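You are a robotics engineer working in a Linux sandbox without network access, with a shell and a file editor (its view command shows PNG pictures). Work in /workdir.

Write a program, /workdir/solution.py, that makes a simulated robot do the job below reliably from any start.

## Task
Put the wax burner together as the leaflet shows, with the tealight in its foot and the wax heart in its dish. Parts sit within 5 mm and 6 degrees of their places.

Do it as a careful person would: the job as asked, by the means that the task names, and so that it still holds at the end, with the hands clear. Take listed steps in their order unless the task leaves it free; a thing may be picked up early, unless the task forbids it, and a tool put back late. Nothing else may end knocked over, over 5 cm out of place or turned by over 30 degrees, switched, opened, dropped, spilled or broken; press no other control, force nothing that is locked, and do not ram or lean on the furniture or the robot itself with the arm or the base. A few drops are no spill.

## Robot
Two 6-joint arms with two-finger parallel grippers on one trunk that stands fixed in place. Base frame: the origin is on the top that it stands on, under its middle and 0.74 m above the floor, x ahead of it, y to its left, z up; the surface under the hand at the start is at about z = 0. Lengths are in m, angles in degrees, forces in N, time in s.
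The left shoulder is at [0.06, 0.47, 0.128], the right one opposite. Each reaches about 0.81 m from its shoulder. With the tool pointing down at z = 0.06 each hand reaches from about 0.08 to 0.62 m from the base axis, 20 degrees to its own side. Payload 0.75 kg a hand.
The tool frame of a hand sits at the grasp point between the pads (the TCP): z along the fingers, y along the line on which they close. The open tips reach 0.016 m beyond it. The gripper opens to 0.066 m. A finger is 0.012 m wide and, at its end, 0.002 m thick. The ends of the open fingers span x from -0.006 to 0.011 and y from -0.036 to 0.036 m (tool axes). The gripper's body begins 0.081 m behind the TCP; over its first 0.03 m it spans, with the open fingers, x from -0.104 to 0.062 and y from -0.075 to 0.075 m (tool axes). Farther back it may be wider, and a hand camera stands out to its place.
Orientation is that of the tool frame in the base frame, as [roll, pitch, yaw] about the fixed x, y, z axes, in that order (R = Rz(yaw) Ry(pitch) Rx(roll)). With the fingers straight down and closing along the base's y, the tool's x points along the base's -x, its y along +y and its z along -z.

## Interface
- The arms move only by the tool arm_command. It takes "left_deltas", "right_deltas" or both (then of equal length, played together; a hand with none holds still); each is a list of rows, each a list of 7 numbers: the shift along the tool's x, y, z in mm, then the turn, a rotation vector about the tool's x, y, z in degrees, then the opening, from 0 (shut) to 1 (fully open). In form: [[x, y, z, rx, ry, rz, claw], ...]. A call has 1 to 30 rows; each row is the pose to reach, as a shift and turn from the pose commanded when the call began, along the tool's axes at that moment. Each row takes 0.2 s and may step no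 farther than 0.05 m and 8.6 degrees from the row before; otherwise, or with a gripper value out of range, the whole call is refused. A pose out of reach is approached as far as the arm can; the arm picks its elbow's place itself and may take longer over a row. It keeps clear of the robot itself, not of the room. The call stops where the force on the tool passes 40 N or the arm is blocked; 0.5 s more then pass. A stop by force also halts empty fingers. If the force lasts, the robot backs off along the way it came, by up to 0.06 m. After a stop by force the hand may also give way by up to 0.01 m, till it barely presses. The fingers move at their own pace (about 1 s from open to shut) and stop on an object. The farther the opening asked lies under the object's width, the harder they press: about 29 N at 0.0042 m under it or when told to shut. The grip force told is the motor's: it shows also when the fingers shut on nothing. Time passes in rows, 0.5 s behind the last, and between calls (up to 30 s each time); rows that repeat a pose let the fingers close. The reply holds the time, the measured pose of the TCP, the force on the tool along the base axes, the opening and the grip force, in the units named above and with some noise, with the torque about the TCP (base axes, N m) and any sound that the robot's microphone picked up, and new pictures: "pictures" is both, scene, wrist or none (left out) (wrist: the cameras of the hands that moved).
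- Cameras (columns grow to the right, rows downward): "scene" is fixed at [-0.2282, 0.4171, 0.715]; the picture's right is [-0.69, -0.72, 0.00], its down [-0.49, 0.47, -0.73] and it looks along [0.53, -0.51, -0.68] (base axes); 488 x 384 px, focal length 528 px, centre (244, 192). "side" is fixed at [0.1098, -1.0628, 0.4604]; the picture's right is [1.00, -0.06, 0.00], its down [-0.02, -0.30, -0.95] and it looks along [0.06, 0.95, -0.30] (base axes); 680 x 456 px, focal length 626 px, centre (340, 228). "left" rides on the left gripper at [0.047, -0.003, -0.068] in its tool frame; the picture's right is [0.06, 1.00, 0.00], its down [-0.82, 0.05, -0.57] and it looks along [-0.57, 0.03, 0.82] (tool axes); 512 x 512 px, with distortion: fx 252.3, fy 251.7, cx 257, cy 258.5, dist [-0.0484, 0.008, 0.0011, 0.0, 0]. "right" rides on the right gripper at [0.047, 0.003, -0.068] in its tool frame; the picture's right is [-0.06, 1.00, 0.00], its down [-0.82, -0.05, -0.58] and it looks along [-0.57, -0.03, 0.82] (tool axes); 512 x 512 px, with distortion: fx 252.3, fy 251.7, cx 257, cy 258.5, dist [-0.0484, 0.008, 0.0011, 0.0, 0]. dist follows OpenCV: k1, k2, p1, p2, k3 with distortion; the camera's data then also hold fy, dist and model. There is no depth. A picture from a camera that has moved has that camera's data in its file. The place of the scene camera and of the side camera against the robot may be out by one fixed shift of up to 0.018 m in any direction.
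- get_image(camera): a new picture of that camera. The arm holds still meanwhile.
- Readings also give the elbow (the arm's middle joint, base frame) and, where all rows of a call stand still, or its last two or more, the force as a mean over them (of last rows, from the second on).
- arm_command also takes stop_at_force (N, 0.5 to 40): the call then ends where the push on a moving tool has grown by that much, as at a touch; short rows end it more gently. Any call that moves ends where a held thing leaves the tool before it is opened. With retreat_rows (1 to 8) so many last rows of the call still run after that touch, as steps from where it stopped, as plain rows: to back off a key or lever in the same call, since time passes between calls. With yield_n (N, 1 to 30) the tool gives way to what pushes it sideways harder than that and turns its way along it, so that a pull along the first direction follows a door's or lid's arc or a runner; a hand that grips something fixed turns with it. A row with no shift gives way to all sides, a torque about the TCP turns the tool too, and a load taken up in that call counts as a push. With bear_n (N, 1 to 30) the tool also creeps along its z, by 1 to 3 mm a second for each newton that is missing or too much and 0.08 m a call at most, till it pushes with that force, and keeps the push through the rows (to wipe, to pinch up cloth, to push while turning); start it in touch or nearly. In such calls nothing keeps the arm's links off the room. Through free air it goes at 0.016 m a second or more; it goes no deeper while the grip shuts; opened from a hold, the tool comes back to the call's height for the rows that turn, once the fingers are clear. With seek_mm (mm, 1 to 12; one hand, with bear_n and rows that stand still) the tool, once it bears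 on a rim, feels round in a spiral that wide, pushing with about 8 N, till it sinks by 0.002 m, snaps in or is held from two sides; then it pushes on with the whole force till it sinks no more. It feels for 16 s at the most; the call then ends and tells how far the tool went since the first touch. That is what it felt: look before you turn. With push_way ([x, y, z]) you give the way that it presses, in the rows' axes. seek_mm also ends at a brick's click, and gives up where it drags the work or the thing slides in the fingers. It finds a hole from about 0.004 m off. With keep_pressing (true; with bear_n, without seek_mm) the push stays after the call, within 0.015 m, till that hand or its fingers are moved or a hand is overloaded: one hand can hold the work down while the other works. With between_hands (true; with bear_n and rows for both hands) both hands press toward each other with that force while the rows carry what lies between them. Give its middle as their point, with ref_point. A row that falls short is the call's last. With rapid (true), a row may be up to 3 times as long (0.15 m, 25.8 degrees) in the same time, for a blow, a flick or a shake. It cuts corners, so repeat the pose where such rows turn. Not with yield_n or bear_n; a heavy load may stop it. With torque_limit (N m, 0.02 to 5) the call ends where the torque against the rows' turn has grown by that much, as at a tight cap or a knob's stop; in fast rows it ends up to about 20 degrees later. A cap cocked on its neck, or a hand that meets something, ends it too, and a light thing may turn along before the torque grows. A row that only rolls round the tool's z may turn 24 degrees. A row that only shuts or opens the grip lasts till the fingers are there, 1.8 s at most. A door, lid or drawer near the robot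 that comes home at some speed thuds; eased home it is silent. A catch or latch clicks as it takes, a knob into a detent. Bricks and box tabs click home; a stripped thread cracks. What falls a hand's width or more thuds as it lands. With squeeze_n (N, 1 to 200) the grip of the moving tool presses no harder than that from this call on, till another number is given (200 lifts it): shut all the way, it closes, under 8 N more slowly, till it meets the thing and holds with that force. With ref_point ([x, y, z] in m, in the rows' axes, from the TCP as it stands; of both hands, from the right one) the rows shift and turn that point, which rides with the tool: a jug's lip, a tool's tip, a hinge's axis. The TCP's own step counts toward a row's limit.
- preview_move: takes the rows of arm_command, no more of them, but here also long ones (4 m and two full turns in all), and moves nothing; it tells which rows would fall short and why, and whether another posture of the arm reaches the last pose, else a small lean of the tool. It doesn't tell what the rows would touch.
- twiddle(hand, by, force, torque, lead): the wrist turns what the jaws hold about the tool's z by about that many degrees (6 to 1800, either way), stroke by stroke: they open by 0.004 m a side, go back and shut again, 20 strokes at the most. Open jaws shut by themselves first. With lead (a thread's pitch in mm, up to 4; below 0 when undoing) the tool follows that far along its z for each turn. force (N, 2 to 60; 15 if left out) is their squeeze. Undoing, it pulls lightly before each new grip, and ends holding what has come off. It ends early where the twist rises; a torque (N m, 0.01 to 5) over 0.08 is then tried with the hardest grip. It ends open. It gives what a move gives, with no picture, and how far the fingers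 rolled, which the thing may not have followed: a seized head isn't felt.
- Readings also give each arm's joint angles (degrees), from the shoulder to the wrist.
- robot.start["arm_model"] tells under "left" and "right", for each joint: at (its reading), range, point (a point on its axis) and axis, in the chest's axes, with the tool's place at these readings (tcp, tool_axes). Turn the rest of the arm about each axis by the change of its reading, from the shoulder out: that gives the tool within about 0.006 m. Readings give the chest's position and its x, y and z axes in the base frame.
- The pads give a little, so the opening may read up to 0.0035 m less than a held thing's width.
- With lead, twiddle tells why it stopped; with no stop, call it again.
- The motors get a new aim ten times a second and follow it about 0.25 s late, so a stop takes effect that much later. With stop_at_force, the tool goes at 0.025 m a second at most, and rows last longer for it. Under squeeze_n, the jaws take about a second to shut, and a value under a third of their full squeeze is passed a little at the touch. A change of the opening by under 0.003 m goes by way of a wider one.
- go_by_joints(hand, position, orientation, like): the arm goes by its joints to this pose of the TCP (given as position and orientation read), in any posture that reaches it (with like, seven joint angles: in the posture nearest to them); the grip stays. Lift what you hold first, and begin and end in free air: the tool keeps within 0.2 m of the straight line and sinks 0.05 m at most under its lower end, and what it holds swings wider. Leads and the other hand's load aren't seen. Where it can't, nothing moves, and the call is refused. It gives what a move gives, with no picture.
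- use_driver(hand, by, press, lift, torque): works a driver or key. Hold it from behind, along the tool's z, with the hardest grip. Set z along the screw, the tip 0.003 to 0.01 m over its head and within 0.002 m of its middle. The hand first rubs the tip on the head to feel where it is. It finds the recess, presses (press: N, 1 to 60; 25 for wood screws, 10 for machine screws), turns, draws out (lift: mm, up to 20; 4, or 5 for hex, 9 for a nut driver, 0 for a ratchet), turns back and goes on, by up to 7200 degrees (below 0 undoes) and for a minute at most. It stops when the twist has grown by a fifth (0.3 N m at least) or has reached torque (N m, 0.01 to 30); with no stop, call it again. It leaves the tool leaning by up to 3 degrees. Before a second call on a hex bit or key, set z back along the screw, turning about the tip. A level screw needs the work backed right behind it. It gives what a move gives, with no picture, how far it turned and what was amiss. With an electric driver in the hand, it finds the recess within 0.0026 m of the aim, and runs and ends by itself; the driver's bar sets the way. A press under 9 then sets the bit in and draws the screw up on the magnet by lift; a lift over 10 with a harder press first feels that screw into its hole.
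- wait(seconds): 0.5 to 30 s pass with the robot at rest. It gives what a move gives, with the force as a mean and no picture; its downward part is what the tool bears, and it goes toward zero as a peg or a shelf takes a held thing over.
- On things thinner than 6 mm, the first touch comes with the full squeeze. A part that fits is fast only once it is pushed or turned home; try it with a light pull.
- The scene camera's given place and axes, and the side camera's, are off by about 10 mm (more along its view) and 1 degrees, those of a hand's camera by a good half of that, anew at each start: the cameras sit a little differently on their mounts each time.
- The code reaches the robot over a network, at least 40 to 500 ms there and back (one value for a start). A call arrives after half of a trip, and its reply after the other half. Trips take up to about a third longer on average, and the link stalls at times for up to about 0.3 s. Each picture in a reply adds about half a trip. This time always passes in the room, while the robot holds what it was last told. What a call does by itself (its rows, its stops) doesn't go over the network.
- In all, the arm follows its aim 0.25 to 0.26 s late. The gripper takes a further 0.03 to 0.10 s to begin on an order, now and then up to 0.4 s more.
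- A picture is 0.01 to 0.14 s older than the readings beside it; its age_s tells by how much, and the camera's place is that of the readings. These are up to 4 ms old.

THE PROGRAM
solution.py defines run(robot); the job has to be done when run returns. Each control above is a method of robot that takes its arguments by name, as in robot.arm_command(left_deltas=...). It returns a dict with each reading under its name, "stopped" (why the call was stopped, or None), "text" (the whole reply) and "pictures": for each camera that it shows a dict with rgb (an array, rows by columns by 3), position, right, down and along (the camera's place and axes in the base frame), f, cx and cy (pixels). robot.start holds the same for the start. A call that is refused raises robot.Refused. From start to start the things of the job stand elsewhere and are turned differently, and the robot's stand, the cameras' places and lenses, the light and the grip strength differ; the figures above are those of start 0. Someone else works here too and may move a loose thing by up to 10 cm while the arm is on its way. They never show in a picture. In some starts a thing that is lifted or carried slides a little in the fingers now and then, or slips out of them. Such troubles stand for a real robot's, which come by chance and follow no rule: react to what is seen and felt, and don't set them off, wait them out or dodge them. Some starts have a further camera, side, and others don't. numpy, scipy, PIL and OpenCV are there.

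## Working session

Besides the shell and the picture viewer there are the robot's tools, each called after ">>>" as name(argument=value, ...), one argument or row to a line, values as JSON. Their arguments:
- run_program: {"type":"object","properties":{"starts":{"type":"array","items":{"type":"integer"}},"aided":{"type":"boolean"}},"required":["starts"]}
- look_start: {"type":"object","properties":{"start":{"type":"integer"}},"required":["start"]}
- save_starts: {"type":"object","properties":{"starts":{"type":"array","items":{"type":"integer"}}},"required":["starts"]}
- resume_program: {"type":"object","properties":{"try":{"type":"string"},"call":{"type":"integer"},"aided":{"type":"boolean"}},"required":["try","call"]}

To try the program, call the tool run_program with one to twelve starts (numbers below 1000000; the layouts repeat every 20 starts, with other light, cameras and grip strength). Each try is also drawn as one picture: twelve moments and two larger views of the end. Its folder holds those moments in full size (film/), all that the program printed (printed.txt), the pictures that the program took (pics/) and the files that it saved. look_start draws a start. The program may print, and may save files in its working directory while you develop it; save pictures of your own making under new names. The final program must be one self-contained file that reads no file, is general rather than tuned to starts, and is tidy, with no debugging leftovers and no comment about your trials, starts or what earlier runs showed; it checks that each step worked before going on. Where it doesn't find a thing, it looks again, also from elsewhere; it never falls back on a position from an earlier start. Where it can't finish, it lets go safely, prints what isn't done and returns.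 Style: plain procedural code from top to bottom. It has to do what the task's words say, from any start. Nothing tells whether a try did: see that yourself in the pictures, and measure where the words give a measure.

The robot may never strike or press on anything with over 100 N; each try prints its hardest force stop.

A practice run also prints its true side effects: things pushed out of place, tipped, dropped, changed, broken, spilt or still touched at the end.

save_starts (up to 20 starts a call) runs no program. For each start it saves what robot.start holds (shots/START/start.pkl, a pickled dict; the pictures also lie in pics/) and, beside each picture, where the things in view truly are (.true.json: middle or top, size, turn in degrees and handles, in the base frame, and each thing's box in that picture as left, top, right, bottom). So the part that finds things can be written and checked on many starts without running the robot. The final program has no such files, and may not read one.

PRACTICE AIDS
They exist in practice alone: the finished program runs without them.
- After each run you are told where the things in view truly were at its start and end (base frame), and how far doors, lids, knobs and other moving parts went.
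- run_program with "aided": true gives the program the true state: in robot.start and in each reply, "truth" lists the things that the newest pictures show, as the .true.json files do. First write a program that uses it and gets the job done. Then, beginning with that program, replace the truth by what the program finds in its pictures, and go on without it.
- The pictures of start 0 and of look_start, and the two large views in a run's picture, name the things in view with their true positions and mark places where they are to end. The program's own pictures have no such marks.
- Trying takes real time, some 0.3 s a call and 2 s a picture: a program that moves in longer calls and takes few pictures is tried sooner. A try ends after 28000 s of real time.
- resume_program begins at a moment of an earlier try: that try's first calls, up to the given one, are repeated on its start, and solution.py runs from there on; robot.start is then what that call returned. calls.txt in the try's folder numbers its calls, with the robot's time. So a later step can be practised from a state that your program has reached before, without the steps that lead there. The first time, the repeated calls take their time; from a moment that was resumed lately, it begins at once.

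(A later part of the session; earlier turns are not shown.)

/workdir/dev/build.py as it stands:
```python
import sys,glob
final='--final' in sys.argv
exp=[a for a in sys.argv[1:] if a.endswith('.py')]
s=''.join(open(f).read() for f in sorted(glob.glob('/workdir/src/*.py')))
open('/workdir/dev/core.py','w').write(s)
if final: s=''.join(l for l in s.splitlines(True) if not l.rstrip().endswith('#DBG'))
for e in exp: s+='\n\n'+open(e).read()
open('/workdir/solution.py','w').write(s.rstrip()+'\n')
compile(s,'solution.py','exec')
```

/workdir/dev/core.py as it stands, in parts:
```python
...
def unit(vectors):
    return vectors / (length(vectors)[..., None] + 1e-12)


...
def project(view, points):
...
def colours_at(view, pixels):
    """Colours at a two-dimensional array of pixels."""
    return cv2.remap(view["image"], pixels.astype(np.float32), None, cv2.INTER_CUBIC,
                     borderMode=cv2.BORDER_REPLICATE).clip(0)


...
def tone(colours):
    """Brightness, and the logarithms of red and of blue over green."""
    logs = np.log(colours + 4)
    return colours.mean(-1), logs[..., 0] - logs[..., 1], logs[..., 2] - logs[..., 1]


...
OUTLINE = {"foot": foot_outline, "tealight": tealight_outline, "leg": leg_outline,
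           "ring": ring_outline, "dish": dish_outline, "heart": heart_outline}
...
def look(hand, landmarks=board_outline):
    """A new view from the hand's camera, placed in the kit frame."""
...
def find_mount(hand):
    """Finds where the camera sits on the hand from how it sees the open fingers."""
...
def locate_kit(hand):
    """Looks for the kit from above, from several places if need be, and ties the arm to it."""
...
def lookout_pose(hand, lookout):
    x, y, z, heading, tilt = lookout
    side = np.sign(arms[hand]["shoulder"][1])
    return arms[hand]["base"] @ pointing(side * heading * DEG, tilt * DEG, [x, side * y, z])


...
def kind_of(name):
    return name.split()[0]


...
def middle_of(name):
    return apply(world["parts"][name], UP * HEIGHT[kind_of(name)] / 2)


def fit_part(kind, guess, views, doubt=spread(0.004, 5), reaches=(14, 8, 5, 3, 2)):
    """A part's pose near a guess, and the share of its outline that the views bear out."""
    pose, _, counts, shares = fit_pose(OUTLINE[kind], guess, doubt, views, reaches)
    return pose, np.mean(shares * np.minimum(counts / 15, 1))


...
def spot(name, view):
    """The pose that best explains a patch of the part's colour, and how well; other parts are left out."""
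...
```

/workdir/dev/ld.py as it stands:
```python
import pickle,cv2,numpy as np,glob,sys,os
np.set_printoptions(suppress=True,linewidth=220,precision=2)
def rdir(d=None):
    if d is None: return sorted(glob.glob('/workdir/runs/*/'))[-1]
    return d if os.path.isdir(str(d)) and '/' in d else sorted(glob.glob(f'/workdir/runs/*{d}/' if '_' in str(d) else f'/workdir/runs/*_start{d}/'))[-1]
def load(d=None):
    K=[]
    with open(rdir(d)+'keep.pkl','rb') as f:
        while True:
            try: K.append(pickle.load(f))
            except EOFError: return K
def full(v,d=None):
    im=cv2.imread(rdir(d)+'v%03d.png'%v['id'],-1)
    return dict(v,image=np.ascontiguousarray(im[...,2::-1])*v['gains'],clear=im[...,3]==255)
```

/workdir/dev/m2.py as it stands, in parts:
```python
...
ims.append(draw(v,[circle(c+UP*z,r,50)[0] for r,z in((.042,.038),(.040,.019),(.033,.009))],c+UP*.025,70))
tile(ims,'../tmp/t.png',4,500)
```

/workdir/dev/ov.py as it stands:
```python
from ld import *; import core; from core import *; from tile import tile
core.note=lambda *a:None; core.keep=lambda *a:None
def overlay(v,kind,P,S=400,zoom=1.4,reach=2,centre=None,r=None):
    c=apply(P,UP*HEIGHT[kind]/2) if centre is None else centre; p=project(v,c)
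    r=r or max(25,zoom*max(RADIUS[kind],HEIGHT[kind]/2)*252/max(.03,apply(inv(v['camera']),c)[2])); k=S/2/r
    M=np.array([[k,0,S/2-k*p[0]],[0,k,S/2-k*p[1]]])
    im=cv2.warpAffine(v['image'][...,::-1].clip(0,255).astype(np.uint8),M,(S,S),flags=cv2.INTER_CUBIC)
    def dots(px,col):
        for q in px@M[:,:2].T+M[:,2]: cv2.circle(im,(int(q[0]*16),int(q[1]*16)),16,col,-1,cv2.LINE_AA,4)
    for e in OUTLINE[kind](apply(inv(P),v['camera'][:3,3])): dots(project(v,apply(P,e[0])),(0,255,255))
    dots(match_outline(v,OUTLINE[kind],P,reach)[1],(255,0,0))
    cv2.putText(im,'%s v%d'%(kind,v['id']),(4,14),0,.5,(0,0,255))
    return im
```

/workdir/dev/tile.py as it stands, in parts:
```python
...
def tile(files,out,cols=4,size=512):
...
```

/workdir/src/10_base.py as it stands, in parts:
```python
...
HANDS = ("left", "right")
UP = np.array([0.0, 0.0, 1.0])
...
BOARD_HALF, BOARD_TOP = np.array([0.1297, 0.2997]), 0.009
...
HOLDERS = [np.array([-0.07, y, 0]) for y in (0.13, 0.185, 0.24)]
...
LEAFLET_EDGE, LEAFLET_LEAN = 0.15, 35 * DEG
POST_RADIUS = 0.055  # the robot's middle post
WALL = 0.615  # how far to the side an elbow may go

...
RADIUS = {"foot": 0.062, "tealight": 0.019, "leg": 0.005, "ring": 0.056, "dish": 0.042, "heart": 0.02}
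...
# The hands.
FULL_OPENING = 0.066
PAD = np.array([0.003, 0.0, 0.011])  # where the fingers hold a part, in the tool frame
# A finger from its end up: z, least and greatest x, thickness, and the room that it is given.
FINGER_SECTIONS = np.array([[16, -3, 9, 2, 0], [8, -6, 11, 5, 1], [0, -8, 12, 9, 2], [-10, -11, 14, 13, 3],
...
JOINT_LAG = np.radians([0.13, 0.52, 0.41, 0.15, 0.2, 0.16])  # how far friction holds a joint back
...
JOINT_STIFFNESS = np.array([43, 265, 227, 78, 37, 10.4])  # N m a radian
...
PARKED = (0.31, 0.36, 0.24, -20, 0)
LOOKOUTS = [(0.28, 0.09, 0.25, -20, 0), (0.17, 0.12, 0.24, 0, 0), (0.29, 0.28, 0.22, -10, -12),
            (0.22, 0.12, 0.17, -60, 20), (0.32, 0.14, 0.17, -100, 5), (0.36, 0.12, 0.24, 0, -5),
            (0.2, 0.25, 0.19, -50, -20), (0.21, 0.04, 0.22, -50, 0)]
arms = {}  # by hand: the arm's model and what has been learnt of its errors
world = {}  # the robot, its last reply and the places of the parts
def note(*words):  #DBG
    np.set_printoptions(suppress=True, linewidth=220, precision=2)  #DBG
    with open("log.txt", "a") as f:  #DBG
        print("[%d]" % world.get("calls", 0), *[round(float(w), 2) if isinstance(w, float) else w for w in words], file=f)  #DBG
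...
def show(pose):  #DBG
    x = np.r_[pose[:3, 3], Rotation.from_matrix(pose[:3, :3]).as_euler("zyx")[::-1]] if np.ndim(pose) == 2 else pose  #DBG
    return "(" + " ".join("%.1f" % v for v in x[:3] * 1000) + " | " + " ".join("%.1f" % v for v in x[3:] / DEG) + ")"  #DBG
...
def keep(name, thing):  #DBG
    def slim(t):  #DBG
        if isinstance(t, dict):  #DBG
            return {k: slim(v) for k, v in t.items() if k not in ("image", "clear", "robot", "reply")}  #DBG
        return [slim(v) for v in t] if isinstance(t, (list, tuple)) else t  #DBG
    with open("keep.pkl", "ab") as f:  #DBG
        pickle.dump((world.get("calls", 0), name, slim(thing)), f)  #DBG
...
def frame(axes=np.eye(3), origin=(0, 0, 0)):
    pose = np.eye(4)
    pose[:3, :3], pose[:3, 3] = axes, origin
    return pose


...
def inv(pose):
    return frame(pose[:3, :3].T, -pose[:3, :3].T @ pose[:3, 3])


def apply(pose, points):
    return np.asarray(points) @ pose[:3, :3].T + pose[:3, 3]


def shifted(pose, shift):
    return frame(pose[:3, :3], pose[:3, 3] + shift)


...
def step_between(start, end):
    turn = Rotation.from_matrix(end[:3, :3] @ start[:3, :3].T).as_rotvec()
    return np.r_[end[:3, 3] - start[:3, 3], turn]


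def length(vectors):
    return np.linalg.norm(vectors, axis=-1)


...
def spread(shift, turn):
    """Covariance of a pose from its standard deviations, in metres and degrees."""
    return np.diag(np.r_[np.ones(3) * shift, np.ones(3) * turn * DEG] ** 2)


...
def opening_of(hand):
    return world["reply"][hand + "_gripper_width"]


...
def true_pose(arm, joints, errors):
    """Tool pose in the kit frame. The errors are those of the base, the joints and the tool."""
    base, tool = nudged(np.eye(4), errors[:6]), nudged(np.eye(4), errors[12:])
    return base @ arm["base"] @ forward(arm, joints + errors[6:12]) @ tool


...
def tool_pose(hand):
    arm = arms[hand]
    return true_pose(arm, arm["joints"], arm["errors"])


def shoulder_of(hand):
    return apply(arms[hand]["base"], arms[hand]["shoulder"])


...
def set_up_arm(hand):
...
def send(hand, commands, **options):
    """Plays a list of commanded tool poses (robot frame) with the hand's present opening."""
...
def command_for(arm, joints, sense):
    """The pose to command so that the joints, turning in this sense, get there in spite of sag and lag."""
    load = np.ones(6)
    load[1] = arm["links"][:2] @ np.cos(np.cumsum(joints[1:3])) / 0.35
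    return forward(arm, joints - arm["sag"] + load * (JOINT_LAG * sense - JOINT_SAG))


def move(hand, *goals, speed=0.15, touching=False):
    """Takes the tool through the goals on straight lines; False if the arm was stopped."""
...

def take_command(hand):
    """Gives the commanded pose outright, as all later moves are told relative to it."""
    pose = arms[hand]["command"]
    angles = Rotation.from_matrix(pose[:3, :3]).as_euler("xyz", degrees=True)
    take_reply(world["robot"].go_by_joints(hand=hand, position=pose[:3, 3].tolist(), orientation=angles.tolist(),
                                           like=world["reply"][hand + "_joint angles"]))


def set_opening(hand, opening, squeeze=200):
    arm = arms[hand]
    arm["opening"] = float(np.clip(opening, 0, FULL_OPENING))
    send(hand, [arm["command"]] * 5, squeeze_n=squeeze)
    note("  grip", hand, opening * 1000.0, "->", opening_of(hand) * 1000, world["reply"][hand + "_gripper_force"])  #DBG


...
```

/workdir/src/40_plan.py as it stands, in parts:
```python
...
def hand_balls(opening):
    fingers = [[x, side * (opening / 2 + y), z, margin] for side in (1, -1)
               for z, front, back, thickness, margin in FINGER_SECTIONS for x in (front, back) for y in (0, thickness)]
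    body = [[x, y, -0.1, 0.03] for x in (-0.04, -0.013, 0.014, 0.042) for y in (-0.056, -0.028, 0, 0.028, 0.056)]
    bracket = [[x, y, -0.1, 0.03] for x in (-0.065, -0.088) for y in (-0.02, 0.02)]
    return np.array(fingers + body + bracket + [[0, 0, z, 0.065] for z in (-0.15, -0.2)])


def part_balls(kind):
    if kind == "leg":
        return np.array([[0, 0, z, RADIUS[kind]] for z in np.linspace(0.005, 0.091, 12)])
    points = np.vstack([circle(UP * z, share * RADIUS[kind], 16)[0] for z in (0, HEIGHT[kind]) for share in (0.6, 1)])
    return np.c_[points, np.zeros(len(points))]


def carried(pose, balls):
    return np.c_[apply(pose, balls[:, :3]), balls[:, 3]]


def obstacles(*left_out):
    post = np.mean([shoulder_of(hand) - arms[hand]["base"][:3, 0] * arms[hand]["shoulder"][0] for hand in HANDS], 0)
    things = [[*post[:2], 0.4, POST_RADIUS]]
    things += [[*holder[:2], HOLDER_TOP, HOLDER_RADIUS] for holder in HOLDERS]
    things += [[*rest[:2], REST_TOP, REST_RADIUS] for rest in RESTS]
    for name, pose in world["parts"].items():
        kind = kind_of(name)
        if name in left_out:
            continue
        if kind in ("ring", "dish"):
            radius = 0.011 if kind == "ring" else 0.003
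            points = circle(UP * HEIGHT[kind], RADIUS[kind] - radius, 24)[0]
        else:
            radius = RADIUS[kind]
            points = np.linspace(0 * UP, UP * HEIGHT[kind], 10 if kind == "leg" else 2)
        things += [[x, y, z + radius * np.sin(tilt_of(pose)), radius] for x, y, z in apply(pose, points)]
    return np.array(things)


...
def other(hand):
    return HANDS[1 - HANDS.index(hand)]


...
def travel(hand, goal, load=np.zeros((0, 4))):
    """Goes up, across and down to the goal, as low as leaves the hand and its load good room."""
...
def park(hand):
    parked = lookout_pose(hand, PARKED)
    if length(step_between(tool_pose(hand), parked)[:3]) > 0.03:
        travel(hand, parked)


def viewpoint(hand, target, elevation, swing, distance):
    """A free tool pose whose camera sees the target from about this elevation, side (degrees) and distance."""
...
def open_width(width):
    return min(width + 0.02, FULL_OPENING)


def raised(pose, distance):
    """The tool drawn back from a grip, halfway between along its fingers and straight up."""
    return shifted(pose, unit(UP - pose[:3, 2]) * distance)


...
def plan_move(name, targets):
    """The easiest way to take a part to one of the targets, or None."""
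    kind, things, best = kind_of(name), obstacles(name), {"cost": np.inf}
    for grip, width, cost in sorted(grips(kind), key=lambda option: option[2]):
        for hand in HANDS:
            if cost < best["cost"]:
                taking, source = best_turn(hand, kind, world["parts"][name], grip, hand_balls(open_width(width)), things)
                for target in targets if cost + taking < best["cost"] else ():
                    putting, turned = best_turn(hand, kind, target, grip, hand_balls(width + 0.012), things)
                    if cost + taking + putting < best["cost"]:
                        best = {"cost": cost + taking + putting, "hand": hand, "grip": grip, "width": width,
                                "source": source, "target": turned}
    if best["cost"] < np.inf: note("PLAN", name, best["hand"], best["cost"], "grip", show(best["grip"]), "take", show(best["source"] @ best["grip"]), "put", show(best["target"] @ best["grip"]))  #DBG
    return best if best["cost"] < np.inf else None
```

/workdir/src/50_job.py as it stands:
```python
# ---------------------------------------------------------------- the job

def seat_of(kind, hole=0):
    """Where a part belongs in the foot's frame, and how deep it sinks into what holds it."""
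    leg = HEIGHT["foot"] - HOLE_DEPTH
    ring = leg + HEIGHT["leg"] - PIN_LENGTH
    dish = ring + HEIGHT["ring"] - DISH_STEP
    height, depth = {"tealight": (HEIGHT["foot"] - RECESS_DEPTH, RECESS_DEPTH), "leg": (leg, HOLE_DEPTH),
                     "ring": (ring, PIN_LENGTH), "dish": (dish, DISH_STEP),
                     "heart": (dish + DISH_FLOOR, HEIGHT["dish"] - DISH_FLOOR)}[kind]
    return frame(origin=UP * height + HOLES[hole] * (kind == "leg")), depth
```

View /workdir/tmp/t.png

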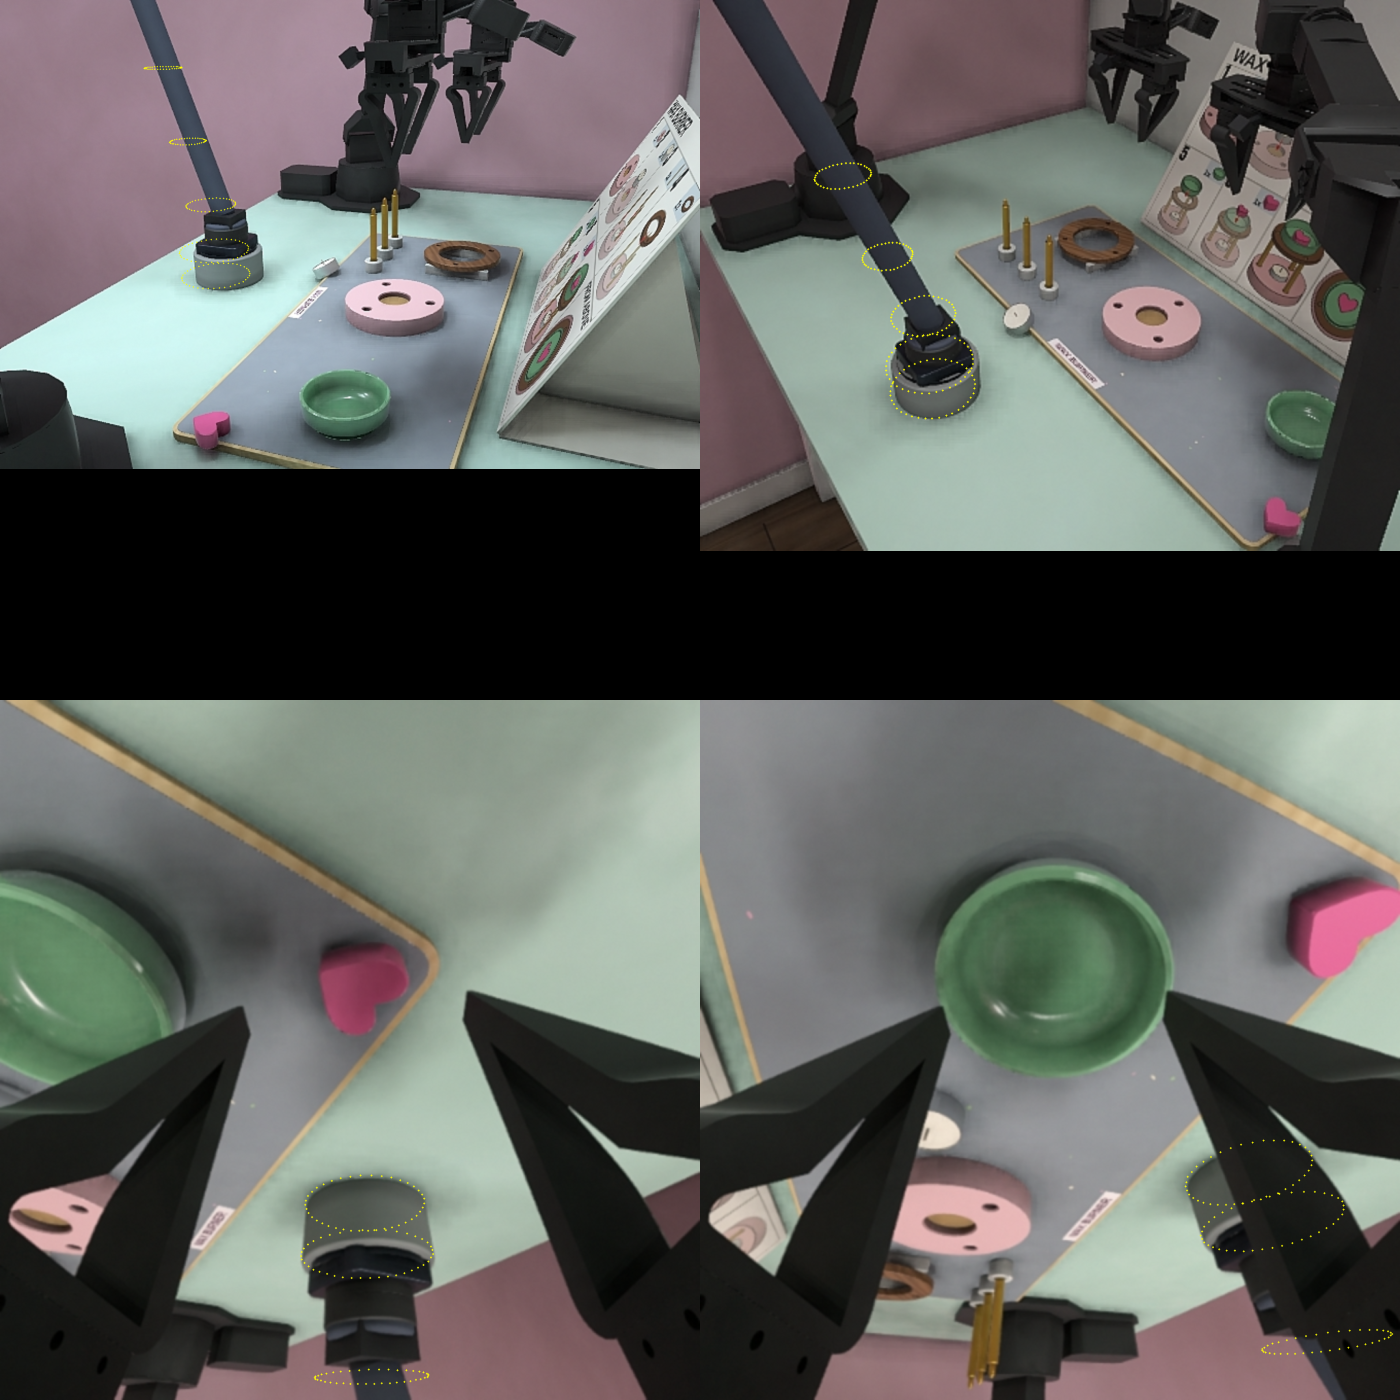

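```bash
cd /workdir && python3 - <<'E'
s=open('src/10_base.py').read()
s=s.replace('''POST_RADIUS = 0.055  # the robot's middle post
''','''POST = [(0, 0.062, 0.05), (0, 0.11, 0.036), (-0.01, 0.2, 0.03), (-0.045, 0.4, 0.035)]  # between the arms: x, top, radius
''')
s=s.replace('''def take_command(hand):''','''def press(hand, point, force):
    """Bears straight down on a point with about this force by bending the soft joints, and lets off again."""
    arm = arms[hand]
    joints, held = arm["joints"], apply(inv(tool_pose(hand)), point)
    heights = np.array([apply(true_pose(arm, joints + change, arm["errors"]), held)[2] for change in 1e-5 * np.eye(6)])
    bend = (point[2] - heights) / 1e-5 * force / JOINT_STIFFNESS
    sense = np.clip(bend / JOINT_LAG, -1, 1)
    send(hand, [command_for(arm, joints + min(share, 1) * bend, sense) for share in np.linspace(0.1, 1.3, 9)])
    note("  press", force, "moved", (apply(tool_pose(hand), held) - point) * 1000, world["reply"][hand + "_ft_force"])  #DBG
    send(hand, [command_for(arm, arm["joints"] + share * bend, 0) for share in (0.6, 0.3, 0, 0)])


def take_command(hand):''')
open('src/10_base.py','w').write(s)
s=open('src/40_plan.py').read()
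a=s.index('    body = [['); b=s.index('def part_balls')
s=s[:a]+'''    rail = [[x, y, -0.1, 0.03] for x in (-0.02, 0.02) for y in (-0.056, -0.028, 0, 0.028, 0.056)]
    bracket = [[x, y, -0.1, 0.03] for x in (-0.055, -0.088) for y in (-0.015, 0.015)]
    return np.array(fingers + rail + bracket + [[0.05, 0, -0.075, 0.03], [0, 0, -0.15, 0.06], [0, 0, -0.2, 0.06]])


'''+s[b:]
a=s.index('    post = np.mean('); b=s.index('    things += [[*holder')
s=s[:a]+'''    things = [[*apply(arms["left"]["base"], [x, 0, top]), radius] for x, top, radius in POST]
'''+s[b:]
s=s.replace('0.011 if kind == "ring" else 0.003','0.011 if kind == "ring" else 0.002').replace("RADIUS[kind] - radius, 24)","RADIUS[kind] - radius, 36)")
s=s.replace("hand_balls(width + 0.012)","hand_balls(width + 0.008)")
open('src/40_plan.py','w').write(s)
E
cat >> src/50_job.py <<'E'
def nearer_hand(point):
    return min(HANDS, key=lambda hand: length(point - shoulder_of(hand)))


def get_ready():
    """Calibrates both hands against the kit and notes where the parts lie."""
    for hand in HANDS:
        set_up_arm(hand)
    for hand in HANDS:
        move(hand, shifted(tool_pose(hand), UP * max(0.0, 0.19 - tool_pose(hand)[2, 3])), lookout_pose(hand, PARKED))
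        take_command(hand)
        find_mount(hand)
    views = []
    for hand in HANDS:
        if not locate_kit(hand):
            return False
        for lookout in LOOKOUTS[4:0:-1]:
            move(hand, lookout_pose(hand, lookout))
            views.append(look(hand, kit_outline))
        move(hand, lookout_pose(hand, PARKED))
    world["parts"]["foot"] = frame(origin=UP * BOARD_TOP)
    for index, holder in enumerate(HOLDERS):
        world["parts"]["leg %d" % (index + 1)] = frame(origin=holder + UP * 0.01)
    for name in ("ring", "dish", "heart", "tealight"):
        pose, score = max((spot(name, view) for view in views), key=lambda fit: fit[1])
        note("spotted", name, score, pose is not None and show(pose))  #DBG
        if score > 0.5:
            world["parts"][name] = pose
    return True


def inspect(name):
    """Looks closely from two sides at where a part is thought to be; True if it is there."""
    kind, target = kind_of(name), middle_of(name)
    hand, views = nearer_hand(target), []
    park(other(hand))
    set_opening(hand, FULL_OPENING)
    for elevation, swing in ((50, 25), (50, -25)) if kind == "leg" else ((55, 25), (78, -20)):
        travel(hand, viewpoint(hand, target, elevation, swing, 0.17))
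        views.append(look(hand))
    pose, score = fit_part(kind, world["parts"][name], views, spread(0.008, 10))
    note("INSPECT", name, show(pose), score)  #DBG
    keep("fit", (name, "inspect", pose, score, views))  #DBG
    if score > 0.5:
        world["parts"][name] = pose
    return score > 0.5


def pick_up(name, plan):
    """Takes hold of a part and lifts it clear; False if it was gone or is not held."""
    kind, hand, grip, pose = kind_of(name), plan["hand"], plan["grip"], plan["source"]
    park(other(hand))
    travel(hand, raised(pose @ grip, 0.065 if kind == "leg" else 0.045))
    set_opening(hand, open_width(plan["width"]))
    for distance in (0.02, 0, 0, 0):
        view = look(hand)
        pose, score = fit_part(kind, pose, [view], spread(np.array([0.002, 0.002, 0.0005]), 0.7), (8, 4, 2))
        note("  approach", show(pose), score)  #DBG
        keep("fit", (name, "approach", pose, score, [view]))  #DBG
        miss = apply(inv(pose @ grip), tool_pose(hand)[:3, 3])
        if score < 0.3 or length(miss / [0.002, 0.002, 0.0015]) < 1:
            break
        move(hand, raised(pose @ grip, max(distance, 0.012)), raised(pose @ grip, distance), speed=0.04)
    if score >= 0.3:
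        set_opening(hand, 0, SQUEEZE)
    if score < 0.3 or abs(opening_of(hand) - plan["width"]) > 0.006:
        set_opening(hand, open_width(plan["width"]))
        move(hand, raised(tool_pose(hand), 0.06), speed=0.06)
        return False
    del world["parts"][name]
    plan["held"] = shifted(inv(grip), [-miss[0], 0, -miss[2]])
    move(hand, shifted(tool_pose(hand), UP * 0.035), speed=0.04)
    return True


def watch(name, plan):
    """Measures the foot and the held part with both cameras; gives the part's pose, or None."""
    views = [look(hand) for hand in HANDS]
    level = spread(np.array([0.004, 0.004, 1e-5]), np.array([0.01, 0.01, 4]))
    foot, score = fit_part("foot", world["parts"]["foot"], views, level)
    keep("fit", ("foot", "watch", foot, score, views))  #DBG
    for view in views:
        seen, _ = fit_part("foot", foot, [view], spread(0.001, 0.1), (3, 2))
        view["camera"] = foot @ inv(seen) @ view["camera"]
    tool = tool_pose(plan["hand"])
    pose, held_score = fit_part(kind_of(name), tool @ plan["held"], views)
    note("  WATCH foot", show(foot), score, name, "to seat", show(step_between(foot @ plan["seat"], pose)), held_score, "slid", show(step_between(tool @ plan["held"], pose)))  #DBG
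    keep("fit", (name, "watch", pose, held_score, views))  #DBG
    world["parts"]["foot"], plan["held"] = foot, inv(tool) @ pose
    return pose


def put_in(name, plan):
    """Lowers the held part into its seat, tries again where it lands on the rim, and lets go."""
    kind, hand = kind_of(name), plan["hand"]
    depth = seat_of(kind)[1]
    plan["seat"] = inv(world["parts"]["foot"]) @ plan["target"]
    travel(hand, shifted(plan["target"], UP * (depth + 0.018)) @ inv(plan["held"]), carried(plan["held"], part_balls(kind)))
    set_opening(other(hand), FULL_OPENING)
    travel(other(hand), viewpoint(other(hand), plan["target"][:3, 3] * [1, 1, 0.7] + UP * 0.015, 30, 0, 0.2))
    watch(name, plan)
    bias = np.zeros(3)
    for _ in range(8):
        target = world["parts"]["foot"] @ plan["seat"]
        goal = shifted(target, -bias) @ inv(plan["held"])
        move(hand, shifted(goal, UP * (depth + 0.008)), speed=0.04)
        move(hand, shifted(goal, UP * min(depth - 0.008, 0.004)), speed=0.02, touching=True)
        pose = watch(name, plan)
        miss = step_between(world["parts"]["foot"] @ plan["seat"], pose)
        if miss[2] + RADIUS[kind] * length(miss[3:5]) < depth - 0.002:
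            break
        bias[:2] += 0.5 * miss[:2]
        move(hand, shifted(tool_pose(hand), UP * 0.008), speed=0.04)
    for force in (5, 12):
        press(hand, pose[:3, 3], force)
        pose = watch(name, plan)
    set_opening(hand, plan["width"] + 0.008)
    move(hand, raised(tool_pose(hand), 0.06), speed=0.05)
    set_opening(hand, FULL_OPENING)
    views = [look(side) for side in HANDS]
    world["parts"][name], score = fit_part(kind, pose, views)
    note("PLACED", name, show(step_between(world["parts"]["foot"] @ plan["seat"], world["parts"][name])), score)  #DBG
    keep("fit", (name, "placed", world["parts"][name], score, views))  #DBG


def run(robot):
    world.update(robot=robot, reply=robot.start, parts={})
    get_ready()
    for name, hole in (("tealight", 0), ("leg 1", 2), ("leg 2", 0), ("leg 3", 1), ("ring", 0), ("dish", 0), ("heart", 0)):
        if not inspect(name):
            break
        plan = plan_move(name, [world["parts"]["foot"] @ seat_of(kind_of(name), hole)[0]])
        if plan is None or not pick_up(name, plan):
            break
        put_in(name, plan)
    for hand in HANDS:
        park(hand)
E
python3 - <<'E'
s=open('/workdir/src/10_base.py').read()
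s=s.replace("FULL_OPENING = 0.066\n","FULL_OPENING = 0.066\nSQUEEZE = 20  # N\n")
s=s.replace('''    arm["opening"] = float(np.clip(opening, 0, FULL_OPENING))
    send(hand, [arm["command"]] * 5, squeeze_n=squeeze)
    note("  grip"''','''    if opening != arm["opening"]:
        arm["opening"] = opening
        send(hand, [arm["command"]] * 5, squeeze_n=squeeze)
        note("  grip"''')
open('/workdir/src/10_base.py','w').write(s)
E
python3 dev/build.py
```

```text
(no output)
```

>>> run_program(
  starts=[0],
  aided=true,
)

```text
start 0: the program ran to its end; ended at 192 s after 76 calls; force stops 0; side effects: none; picture: runs/011_start0/film.png
truly, at the start (base frame, m): white tealight middle [0.28, -0.239, 0.017], turned 4.0 degrees; brass leg middle [0.203, 0.17, 0.058], turned -90.0 degrees; brass leg middle [0.203, 0.225, 0.058], turned -90.0 degrees; brass leg middle [0.203, 0.28, 0.058], turned -90.0 degrees; wooden ring middle [0.323, 0.225, 0.027], turned -60.0 degrees; green wax dish middle [0.289, -0.161, 0.024], turned 91.0 degrees; large pink wax heart middle [0.163, -0.039, 0.017], turned -38.0 degrees; burner foot middle [0.273, 0.04, 0.02], turned -90.0 degrees; wax burner board middle [0.273, 0.04, 0.013], turned -90.0 degrees; wax burner leaflet middle [0.531, 0.049, 0.133], turned -91.0 degrees
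truly, at the end (base frame, m): white tealight middle [0.273, 0.04, 0.032], turned 17.0 degrees; brass leg middle [0.203, 0.17, 0.058], turned -90.0 degrees; brass leg middle [0.203, 0.225, 0.058], turned -90.0 degrees; brass leg middle [0.203, 0.28, 0.058], turned -90.0 degrees; wooden ring middle [0.323, 0.225, 0.027], turned -60.0 degrees; green wax dish middle [0.289, -0.161, 0.024], turned 91.0 degrees; large pink wax heart middle [0.163, -0.039, 0.017], turned -38.0 degrees; burner foot middle [0.273, 0.04, 0.02], turned -90.0 degrees; wax burner leaflet middle [0.531, 0.049, 0.133], turned -91.0 degrees; wax burner board middle [0.273, 0.04, 0.013], turned -90.0 degrees
```

```bash
cd /workdir; grep -v "  kit" runs/011_start0/log.txt | sed -n '/spotted ring/,$p' | cut -c1-200
```

```text
[29] spotted ring 0.94 (50.0 184.4 20.9 | -1.3 -2.4 30.1)
[29] spotted dish 0.92 (16.0 -201.3 8.4 | -0.1 0.3 1.1)
[29] spotted heart 0.97 (-110.2 -80.3 7.6 | -4.7 -2.3 52.8)
[29] spotted tealight 1.0 (7.0 -281.9 6.9 | 4.1 -0.6 -5.2)
[29]  travel right height 96.04 gap 54.18
[30]   move right (0.9 -316.0 96.0 | -167.6 4.0 107.7) miss (1.4 -0.0 0.6 | -0.1 0.1 0.1) F [0.3, 0.4, -1.5] w 66.3
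[31]  travel right height 96.89 gap 48.74
[32]   move right (9.6 -286.4 102.8 | 175.5 -8.9 152.8) miss (0.6 -0.0 -0.1 | 0.0 -0.3 -0.2) F [-1.7, -1.4, -0.4] w 66.3
[33] INSPECT tealight (7.5 -279.4 8.7 | -1.9 -0.0 8.9) 0.83
[33] PLAN tealight right 2.66 grip (1.0 0.0 23.4 | -180.0 10.0 180.0) take (7.9 -277.7 32.1 | -172.6 3.6 110.8) put (0.3 1.0 47.4 | -170.3 2.6 104.8)
[33]  travel right height 76.96 gap 29.1
[34]   move right (6.5 -280.6 77.0 | -172.6 3.6 110.8) miss (0.6 0.7 -1.2 | -0.0 0.1 0.1) F [0.2, 0.3, -1.3] w 66.3
[35]   grip right 58.0 -> 57.8 0.0
[36]   approach (7.8 -279.8 9.0 | -1.9 -0.2 68.9) 0.98
[37]   move right (7.4 -279.3 52.2 | -172.6 3.8 110.8) miss (1.7 -0.4 -0.5 | -0.1 -0.1 -0.2) F [0.3, 0.4, 0.1] w 57.8
[38]   approach (8.0 -279.8 9.0 | -2.3 0.1 68.9) 0.93
[39]   move right (8.4 -277.9 32.3 | -173.0 3.5 110.8) miss (-0.7 0.9 0.9 | -0.1 -0.1 0.3) F [-2.0, -1.8, 0.5] w 57.8
[40]   approach (8.0 -280.0 9.3 | -2.6 0.6 68.9) 0.78
[41]   grip right 0.0 -> 36.5 17.0
[42]   move right (8.2 -276.8 68.8 | -173.0 3.6 110.8) miss (0.3 1.4 -0.8 | 0.0 0.2 -0.2) F [1.7, 3.6, 0.0] w 36.5
[42]  travel right height 82.98 gap 20.47
[43]   move right (0.4 1.6 73.2 | -170.3 2.6 104.8) miss (-0.3 -1.1 -0.4 | -0.4 0.0 -0.1) F [-1.6, -4.9, -1.7] w 36.5
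[43]  travel left height 135.1 gap 16.42
[45]   move left (-12.1 141.8 135.1 | 142.2 4.4 -95.7) miss (0.4 0.1 0.4 | 0.4 -0.0 -0.2) F [0.0, 0.4, -0.1] w 66.1
[47]   WATCH foot (0.3 -0.2 9.0 | 0.0 -0.0 0.2) 0.91 tealight to seat (-0.4 1.3 20.3 | 3.5 0.5 -5.7) 0.77 slid (-0.2 1.3 -5.4 | 3.7 0.5 -5.4)
[48]   move right (0.5 2.1 68.5 | -173.8 2.3 99.2) miss (-0.1 -0.5 -0.2 | -0.4 -0.0 0.1) F [-0.2, -1.3, -0.3] w 36.5
[49]   move right (0.5 2.1 52.5 | -173.8 2.3 99.2) miss (0.4 0.9 2.2 | 0.4 0.0 -0.1) F [0.6, 3.3, 3.7] w 36.5
[51]   WATCH foot (0.4 -0.3 9.0 | -0.0 -0.0 0.2) 0.87 tealight to seat (0.1 0.1 0.8 | -2.1 0.5 -1.3) 0.85 slid (-0.2 -1.1 -0.4 | -2.5 0.5 -1.2)
[52]   press 5 moved [ 0.1 -0.5 -1.2] [1.8, 5.1, 10.4]
[55]   WATCH foot (0.4 -0.4 9.0 | -0.0 -0.0 0.2) 0.9 tealight to seat (-0.4 -0.0 0.6 | -1.1 2.2 -2.6) 0.86 slid (-0.5 0.5 1.0 | 1.1 1.8 -1.2)
[56]   press 12 moved [-0.26 -0.79 -2.68] [1.5, 3.0, 16.2]
[59]   WATCH foot (0.3 -0.3 9.0 | -0.0 -0.0 0.1) 0.87 tealight to seat (-0.6 -0.3 0.6 | -1.5 2.1 -5.6) 0.91 slid (0.1 0.5 2.5 | 0.0 -0.1 -3.1)
[60]   grip right 46.0 -> 45.6 0.1
[61]   move right (-0.4 -1.4 110.9 | -173.9 2.4 99.3) miss (-0.4 -0.3 -2.2 | -0.3 0.1 0.1) F [-0.5, -1.7, -2.3] w 45.6
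[62]   grip right 66.0 -> 65.7 0.0
[64] PLACED tealight (0.2 0.8 -0.8 | 2.1 0.3 -7.9) 0.93
[64]  travel right height 213.92 gap 17.56
[66]   move right (35.8 -395.0 240.0 | -180.0 0.0 158.0) miss (-1.9 -0.4 0.2 | -0.1 -0.1 0.0) F [1.1, 0.2, 0.4] w 65.7
[66]  travel left height 137.05 gap 14.64
[68]   move left (-84.5 152.9 140.6 | 174.3 5.6 -134.2) miss (-0.2 0.2 0.2 | -0.1 0.0 0.1) F [0.3, -0.4, -1.4] w 66.1
[69]  travel left height 134.75 gap 14.6
[70]   move left (-60.5 169.7 134.8 | 162.1 -1.7 -84.8) miss (-0.0 1.1 -0.1 | 0.2 -0.1 -0.0) F [1.5, -1.4, -0.5] w 66.1
[71] INSPECT leg 1 (-69.8 130.1 11.3 | 0.1 0.0 5.9) 0.58
[71] PLAN leg 1 left 0.04 grip (3.0 0.0 69.0 | -180.0 0.0 180.0) take (-68.7 127.2 80.3 | -179.9 -0.0 -110.9) put (-21.8 -43.1 86.0 | 180.0 0.0 -105.1)
[71]  travel left height 134.88 gap 17.08
[72]   move left (-68.7 127.2 145.3 | -179.9 -0.0 -110.9) miss (-0.0 0.2 0.5 | 0.0 -0.2 0.1) F [0.3, 0.9, 0.2] w 66.1
[73]   grip left 30.0 -> 30.1 0.1
[74]   approach (-69.5 129.8 11.3 | -0.1 -0.2 -69.1) 0.25
[75]   move left (-68.9 127.3 205.9 | 180.0 0.1 -111.0) miss (-0.1 0.4 -0.8 | 0.0 -0.0 -0.1) F [-1.7, 1.5, -1.6] w 30.1
[75]  travel left height 205.16 gap 82.22
[76]   move left (61.7 334.1 240.0 | 180.0 0.0 -158.0) miss (-0.9 1.2 -0.1 | -0.1 0.3 -0.0) F [0.7, 0.5, -0.1] w 30.1
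```

```bash
cd /workdir/dev; export OMP_NUM_THREADS=1; cat > fits.py <<'E'
# usage: fits.py run lo hi [cols size] [name filter]
from ov import *
d=sys.argv[1]; lo,hi=int(sys.argv[2]),int(sys.argv[3]); cols,S=(int(sys.argv[4]),int(sys.argv[5])) if len(sys.argv)>4 else (5,320); flt=sys.argv[6] if len(sys.argv)>6 else None
ims=[]
for c,n,t in load(d):
    if n=='fit' and lo<=c<=hi and (t[0]!='foot' if flt is None else flt in t[0]+' '+t[1]):
        for v in t[4]:
            im=overlay(full(v,d),kind_of(t[0]),t[2],S,1.7); cv2.putText(im,'%s %.2f'%(t[1],t[3]),(4,30),0,.5,(0,0,255)); ims.append(im)
print(len(ims)); tile(ims[:30],'../tmp/t.png',cols,S)
E
python3 fits.py 0 30 80
```

```text
18
```

View /workdir/tmp/t.png

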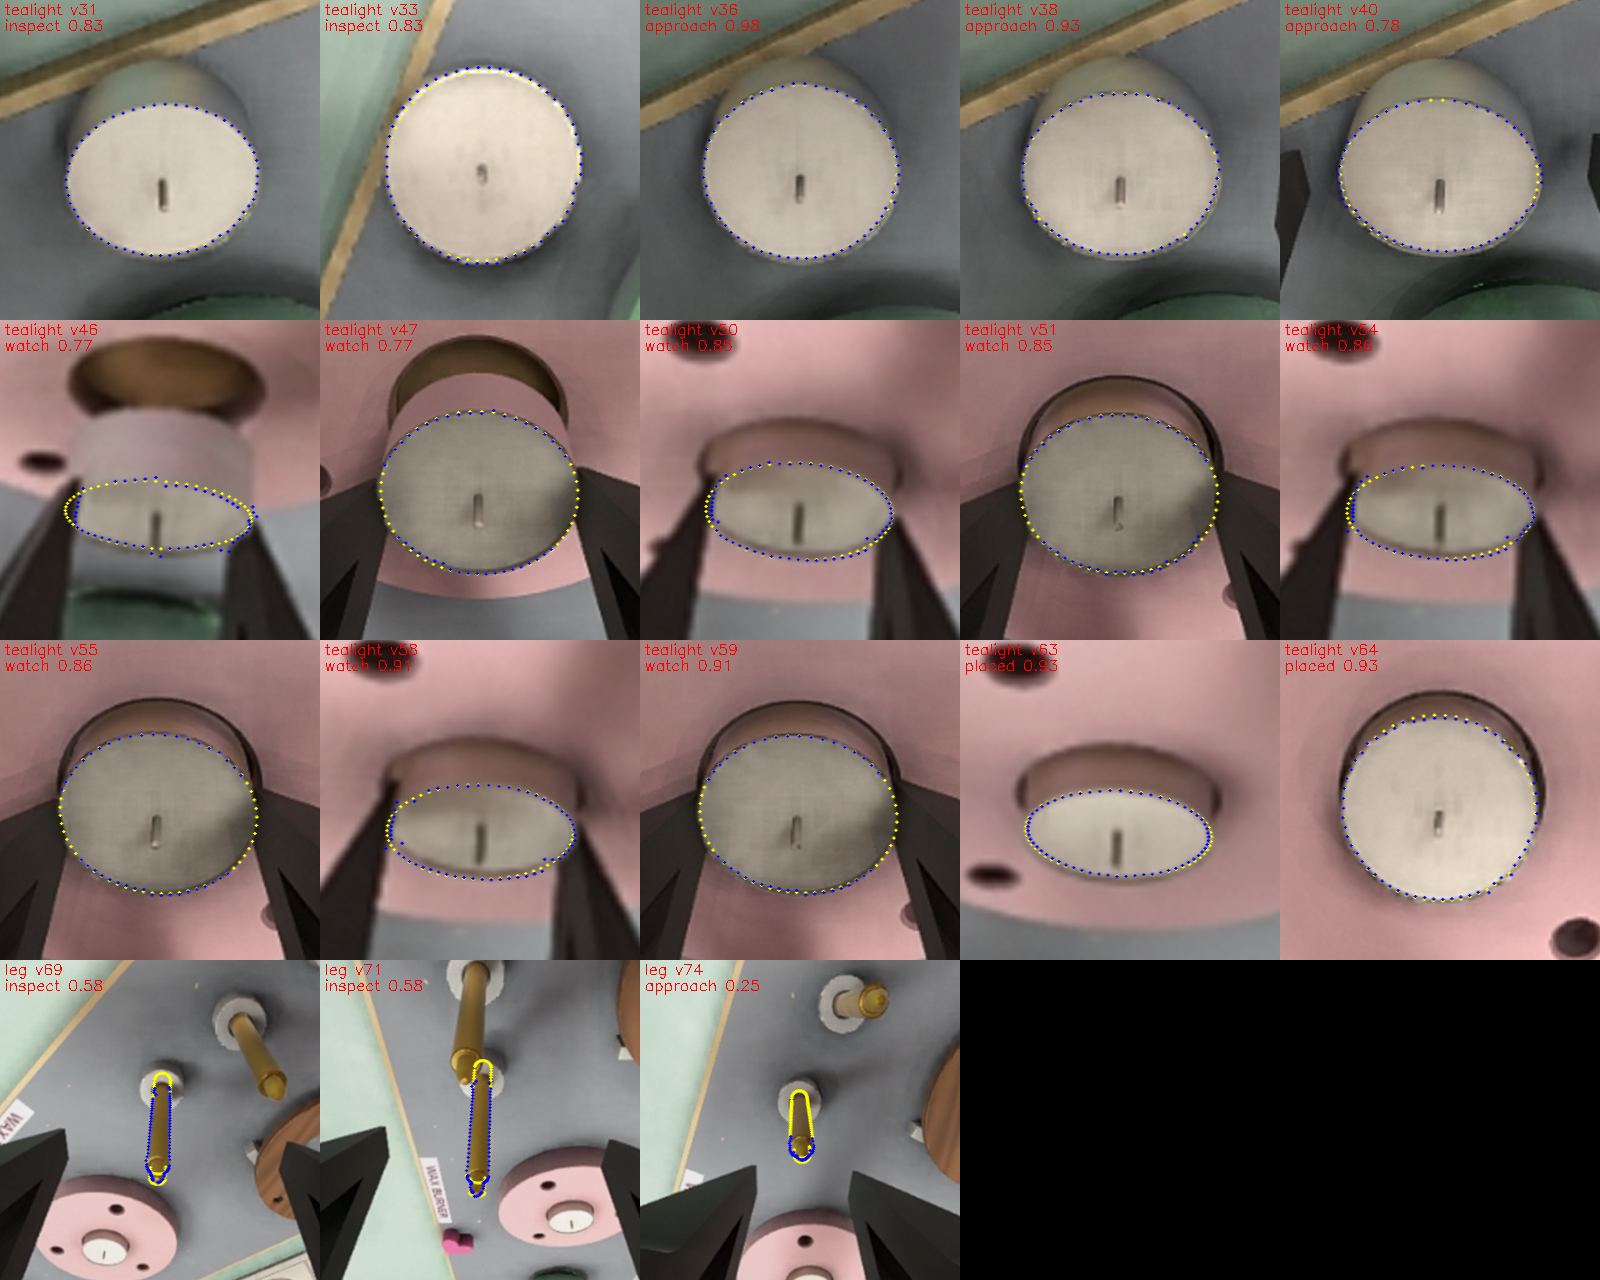

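```bash
cd /workdir/dev; export OMP_NUM_THREADS=1; python3 - <<'E'
from ov import *
ims=[]
V={t[0]['id']:t[0] for c,n,t in load('0') if n=='view'}
def prof(eye):
    o=unit(np.cross(UP,eye)); pts=np.array([o*r*s+UP*z for r,z in((5,70),(5,75),(5,80),(5,85),(3.2,85),(3.2,88),(3.2,92),(3.2,96),(0,96)) for s in(1,-1)])/1000
    return [(pts,pts*0+o,pts*0+UP,lambda i,o:i[0]<0)]
OUTLINE['leg']=prof
for i,k in((69,0),(71,0),(71,1),(74,0),(46,0),(63,1)):
    v=full(V[i],'0'); P=frame(origin=HOLDERS[k]+UP*.01)
    ims.append(overlay(v,'leg',P,500,centre=apply(P,UP*.085),r=28))
    print(i,np.array(tone(colours_at(v,project(v,apply(P,np.outer([.03,.045,.06,.075],UP))[None]))))[:,0].T.round(2).tolist())
tile(ims,'../tmp/t.png',3,500)
E
```

```text
69 [[82.4000015258789, 0.2800000011920929, -0.7599999904632568], [80.56999969482422, 0.25999999046325684, -0.800000011920929], [78.2699966430664, 0.23999999463558197, -0.8299999833106995], [80.47000122070312, 0.2199999988079071, -0.9200000166893005]]
71 [[84.75, 0.30000001192092896, -0.8600000143051147], [83.02999877929688, 0.25999999046325684, -0.8999999761581421], [81.05000305175781, 0.25999999046325684, -0.9200000166893005], [81.66000366210938, 0.23999999463558197, -1.0]]
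71 [[98.1500015258789, 0.25, -0.6000000238418579], [84.8499984741211, 0.23000000417232513, -0.6299999952316284], [78.5999984741211, 0.25, -0.7099999785423279], [80.4800033569336, 0.27000001072883606, -0.7300000190734863]]
74 [[83.68000030517578, 0.2199999988079071, -0.41999998688697815], [80.98999786376953, 0.23000000417232513, -0.4399999976158142], [79.48999786376953, 0.23000000417232513, -0.46000000834465027], [91.45999908447266, 0.2800000011920929, -0.7599999904632568]]
46 [[87.95999908447266, 0.2800000011920929, -0.8399999737739563], [88.0, 0.2800000011920929, -0.8999999761581421], [85.36000061035156, 0.2800000011920929, -0.9300000071525574], [79.0999984741211, 0.30000001192092896, -1.0]]
63 [[148.1300048828125, -0.0, 0.019999999552965164], [151.75999450683594, 0.009999999776482582, 0.029999999329447746], [150.97000122070312, 0.009999999776482582, 0.029999999329447746], [110.58999633789062, 0.1599999964237213, -0.23999999463558197]]
```

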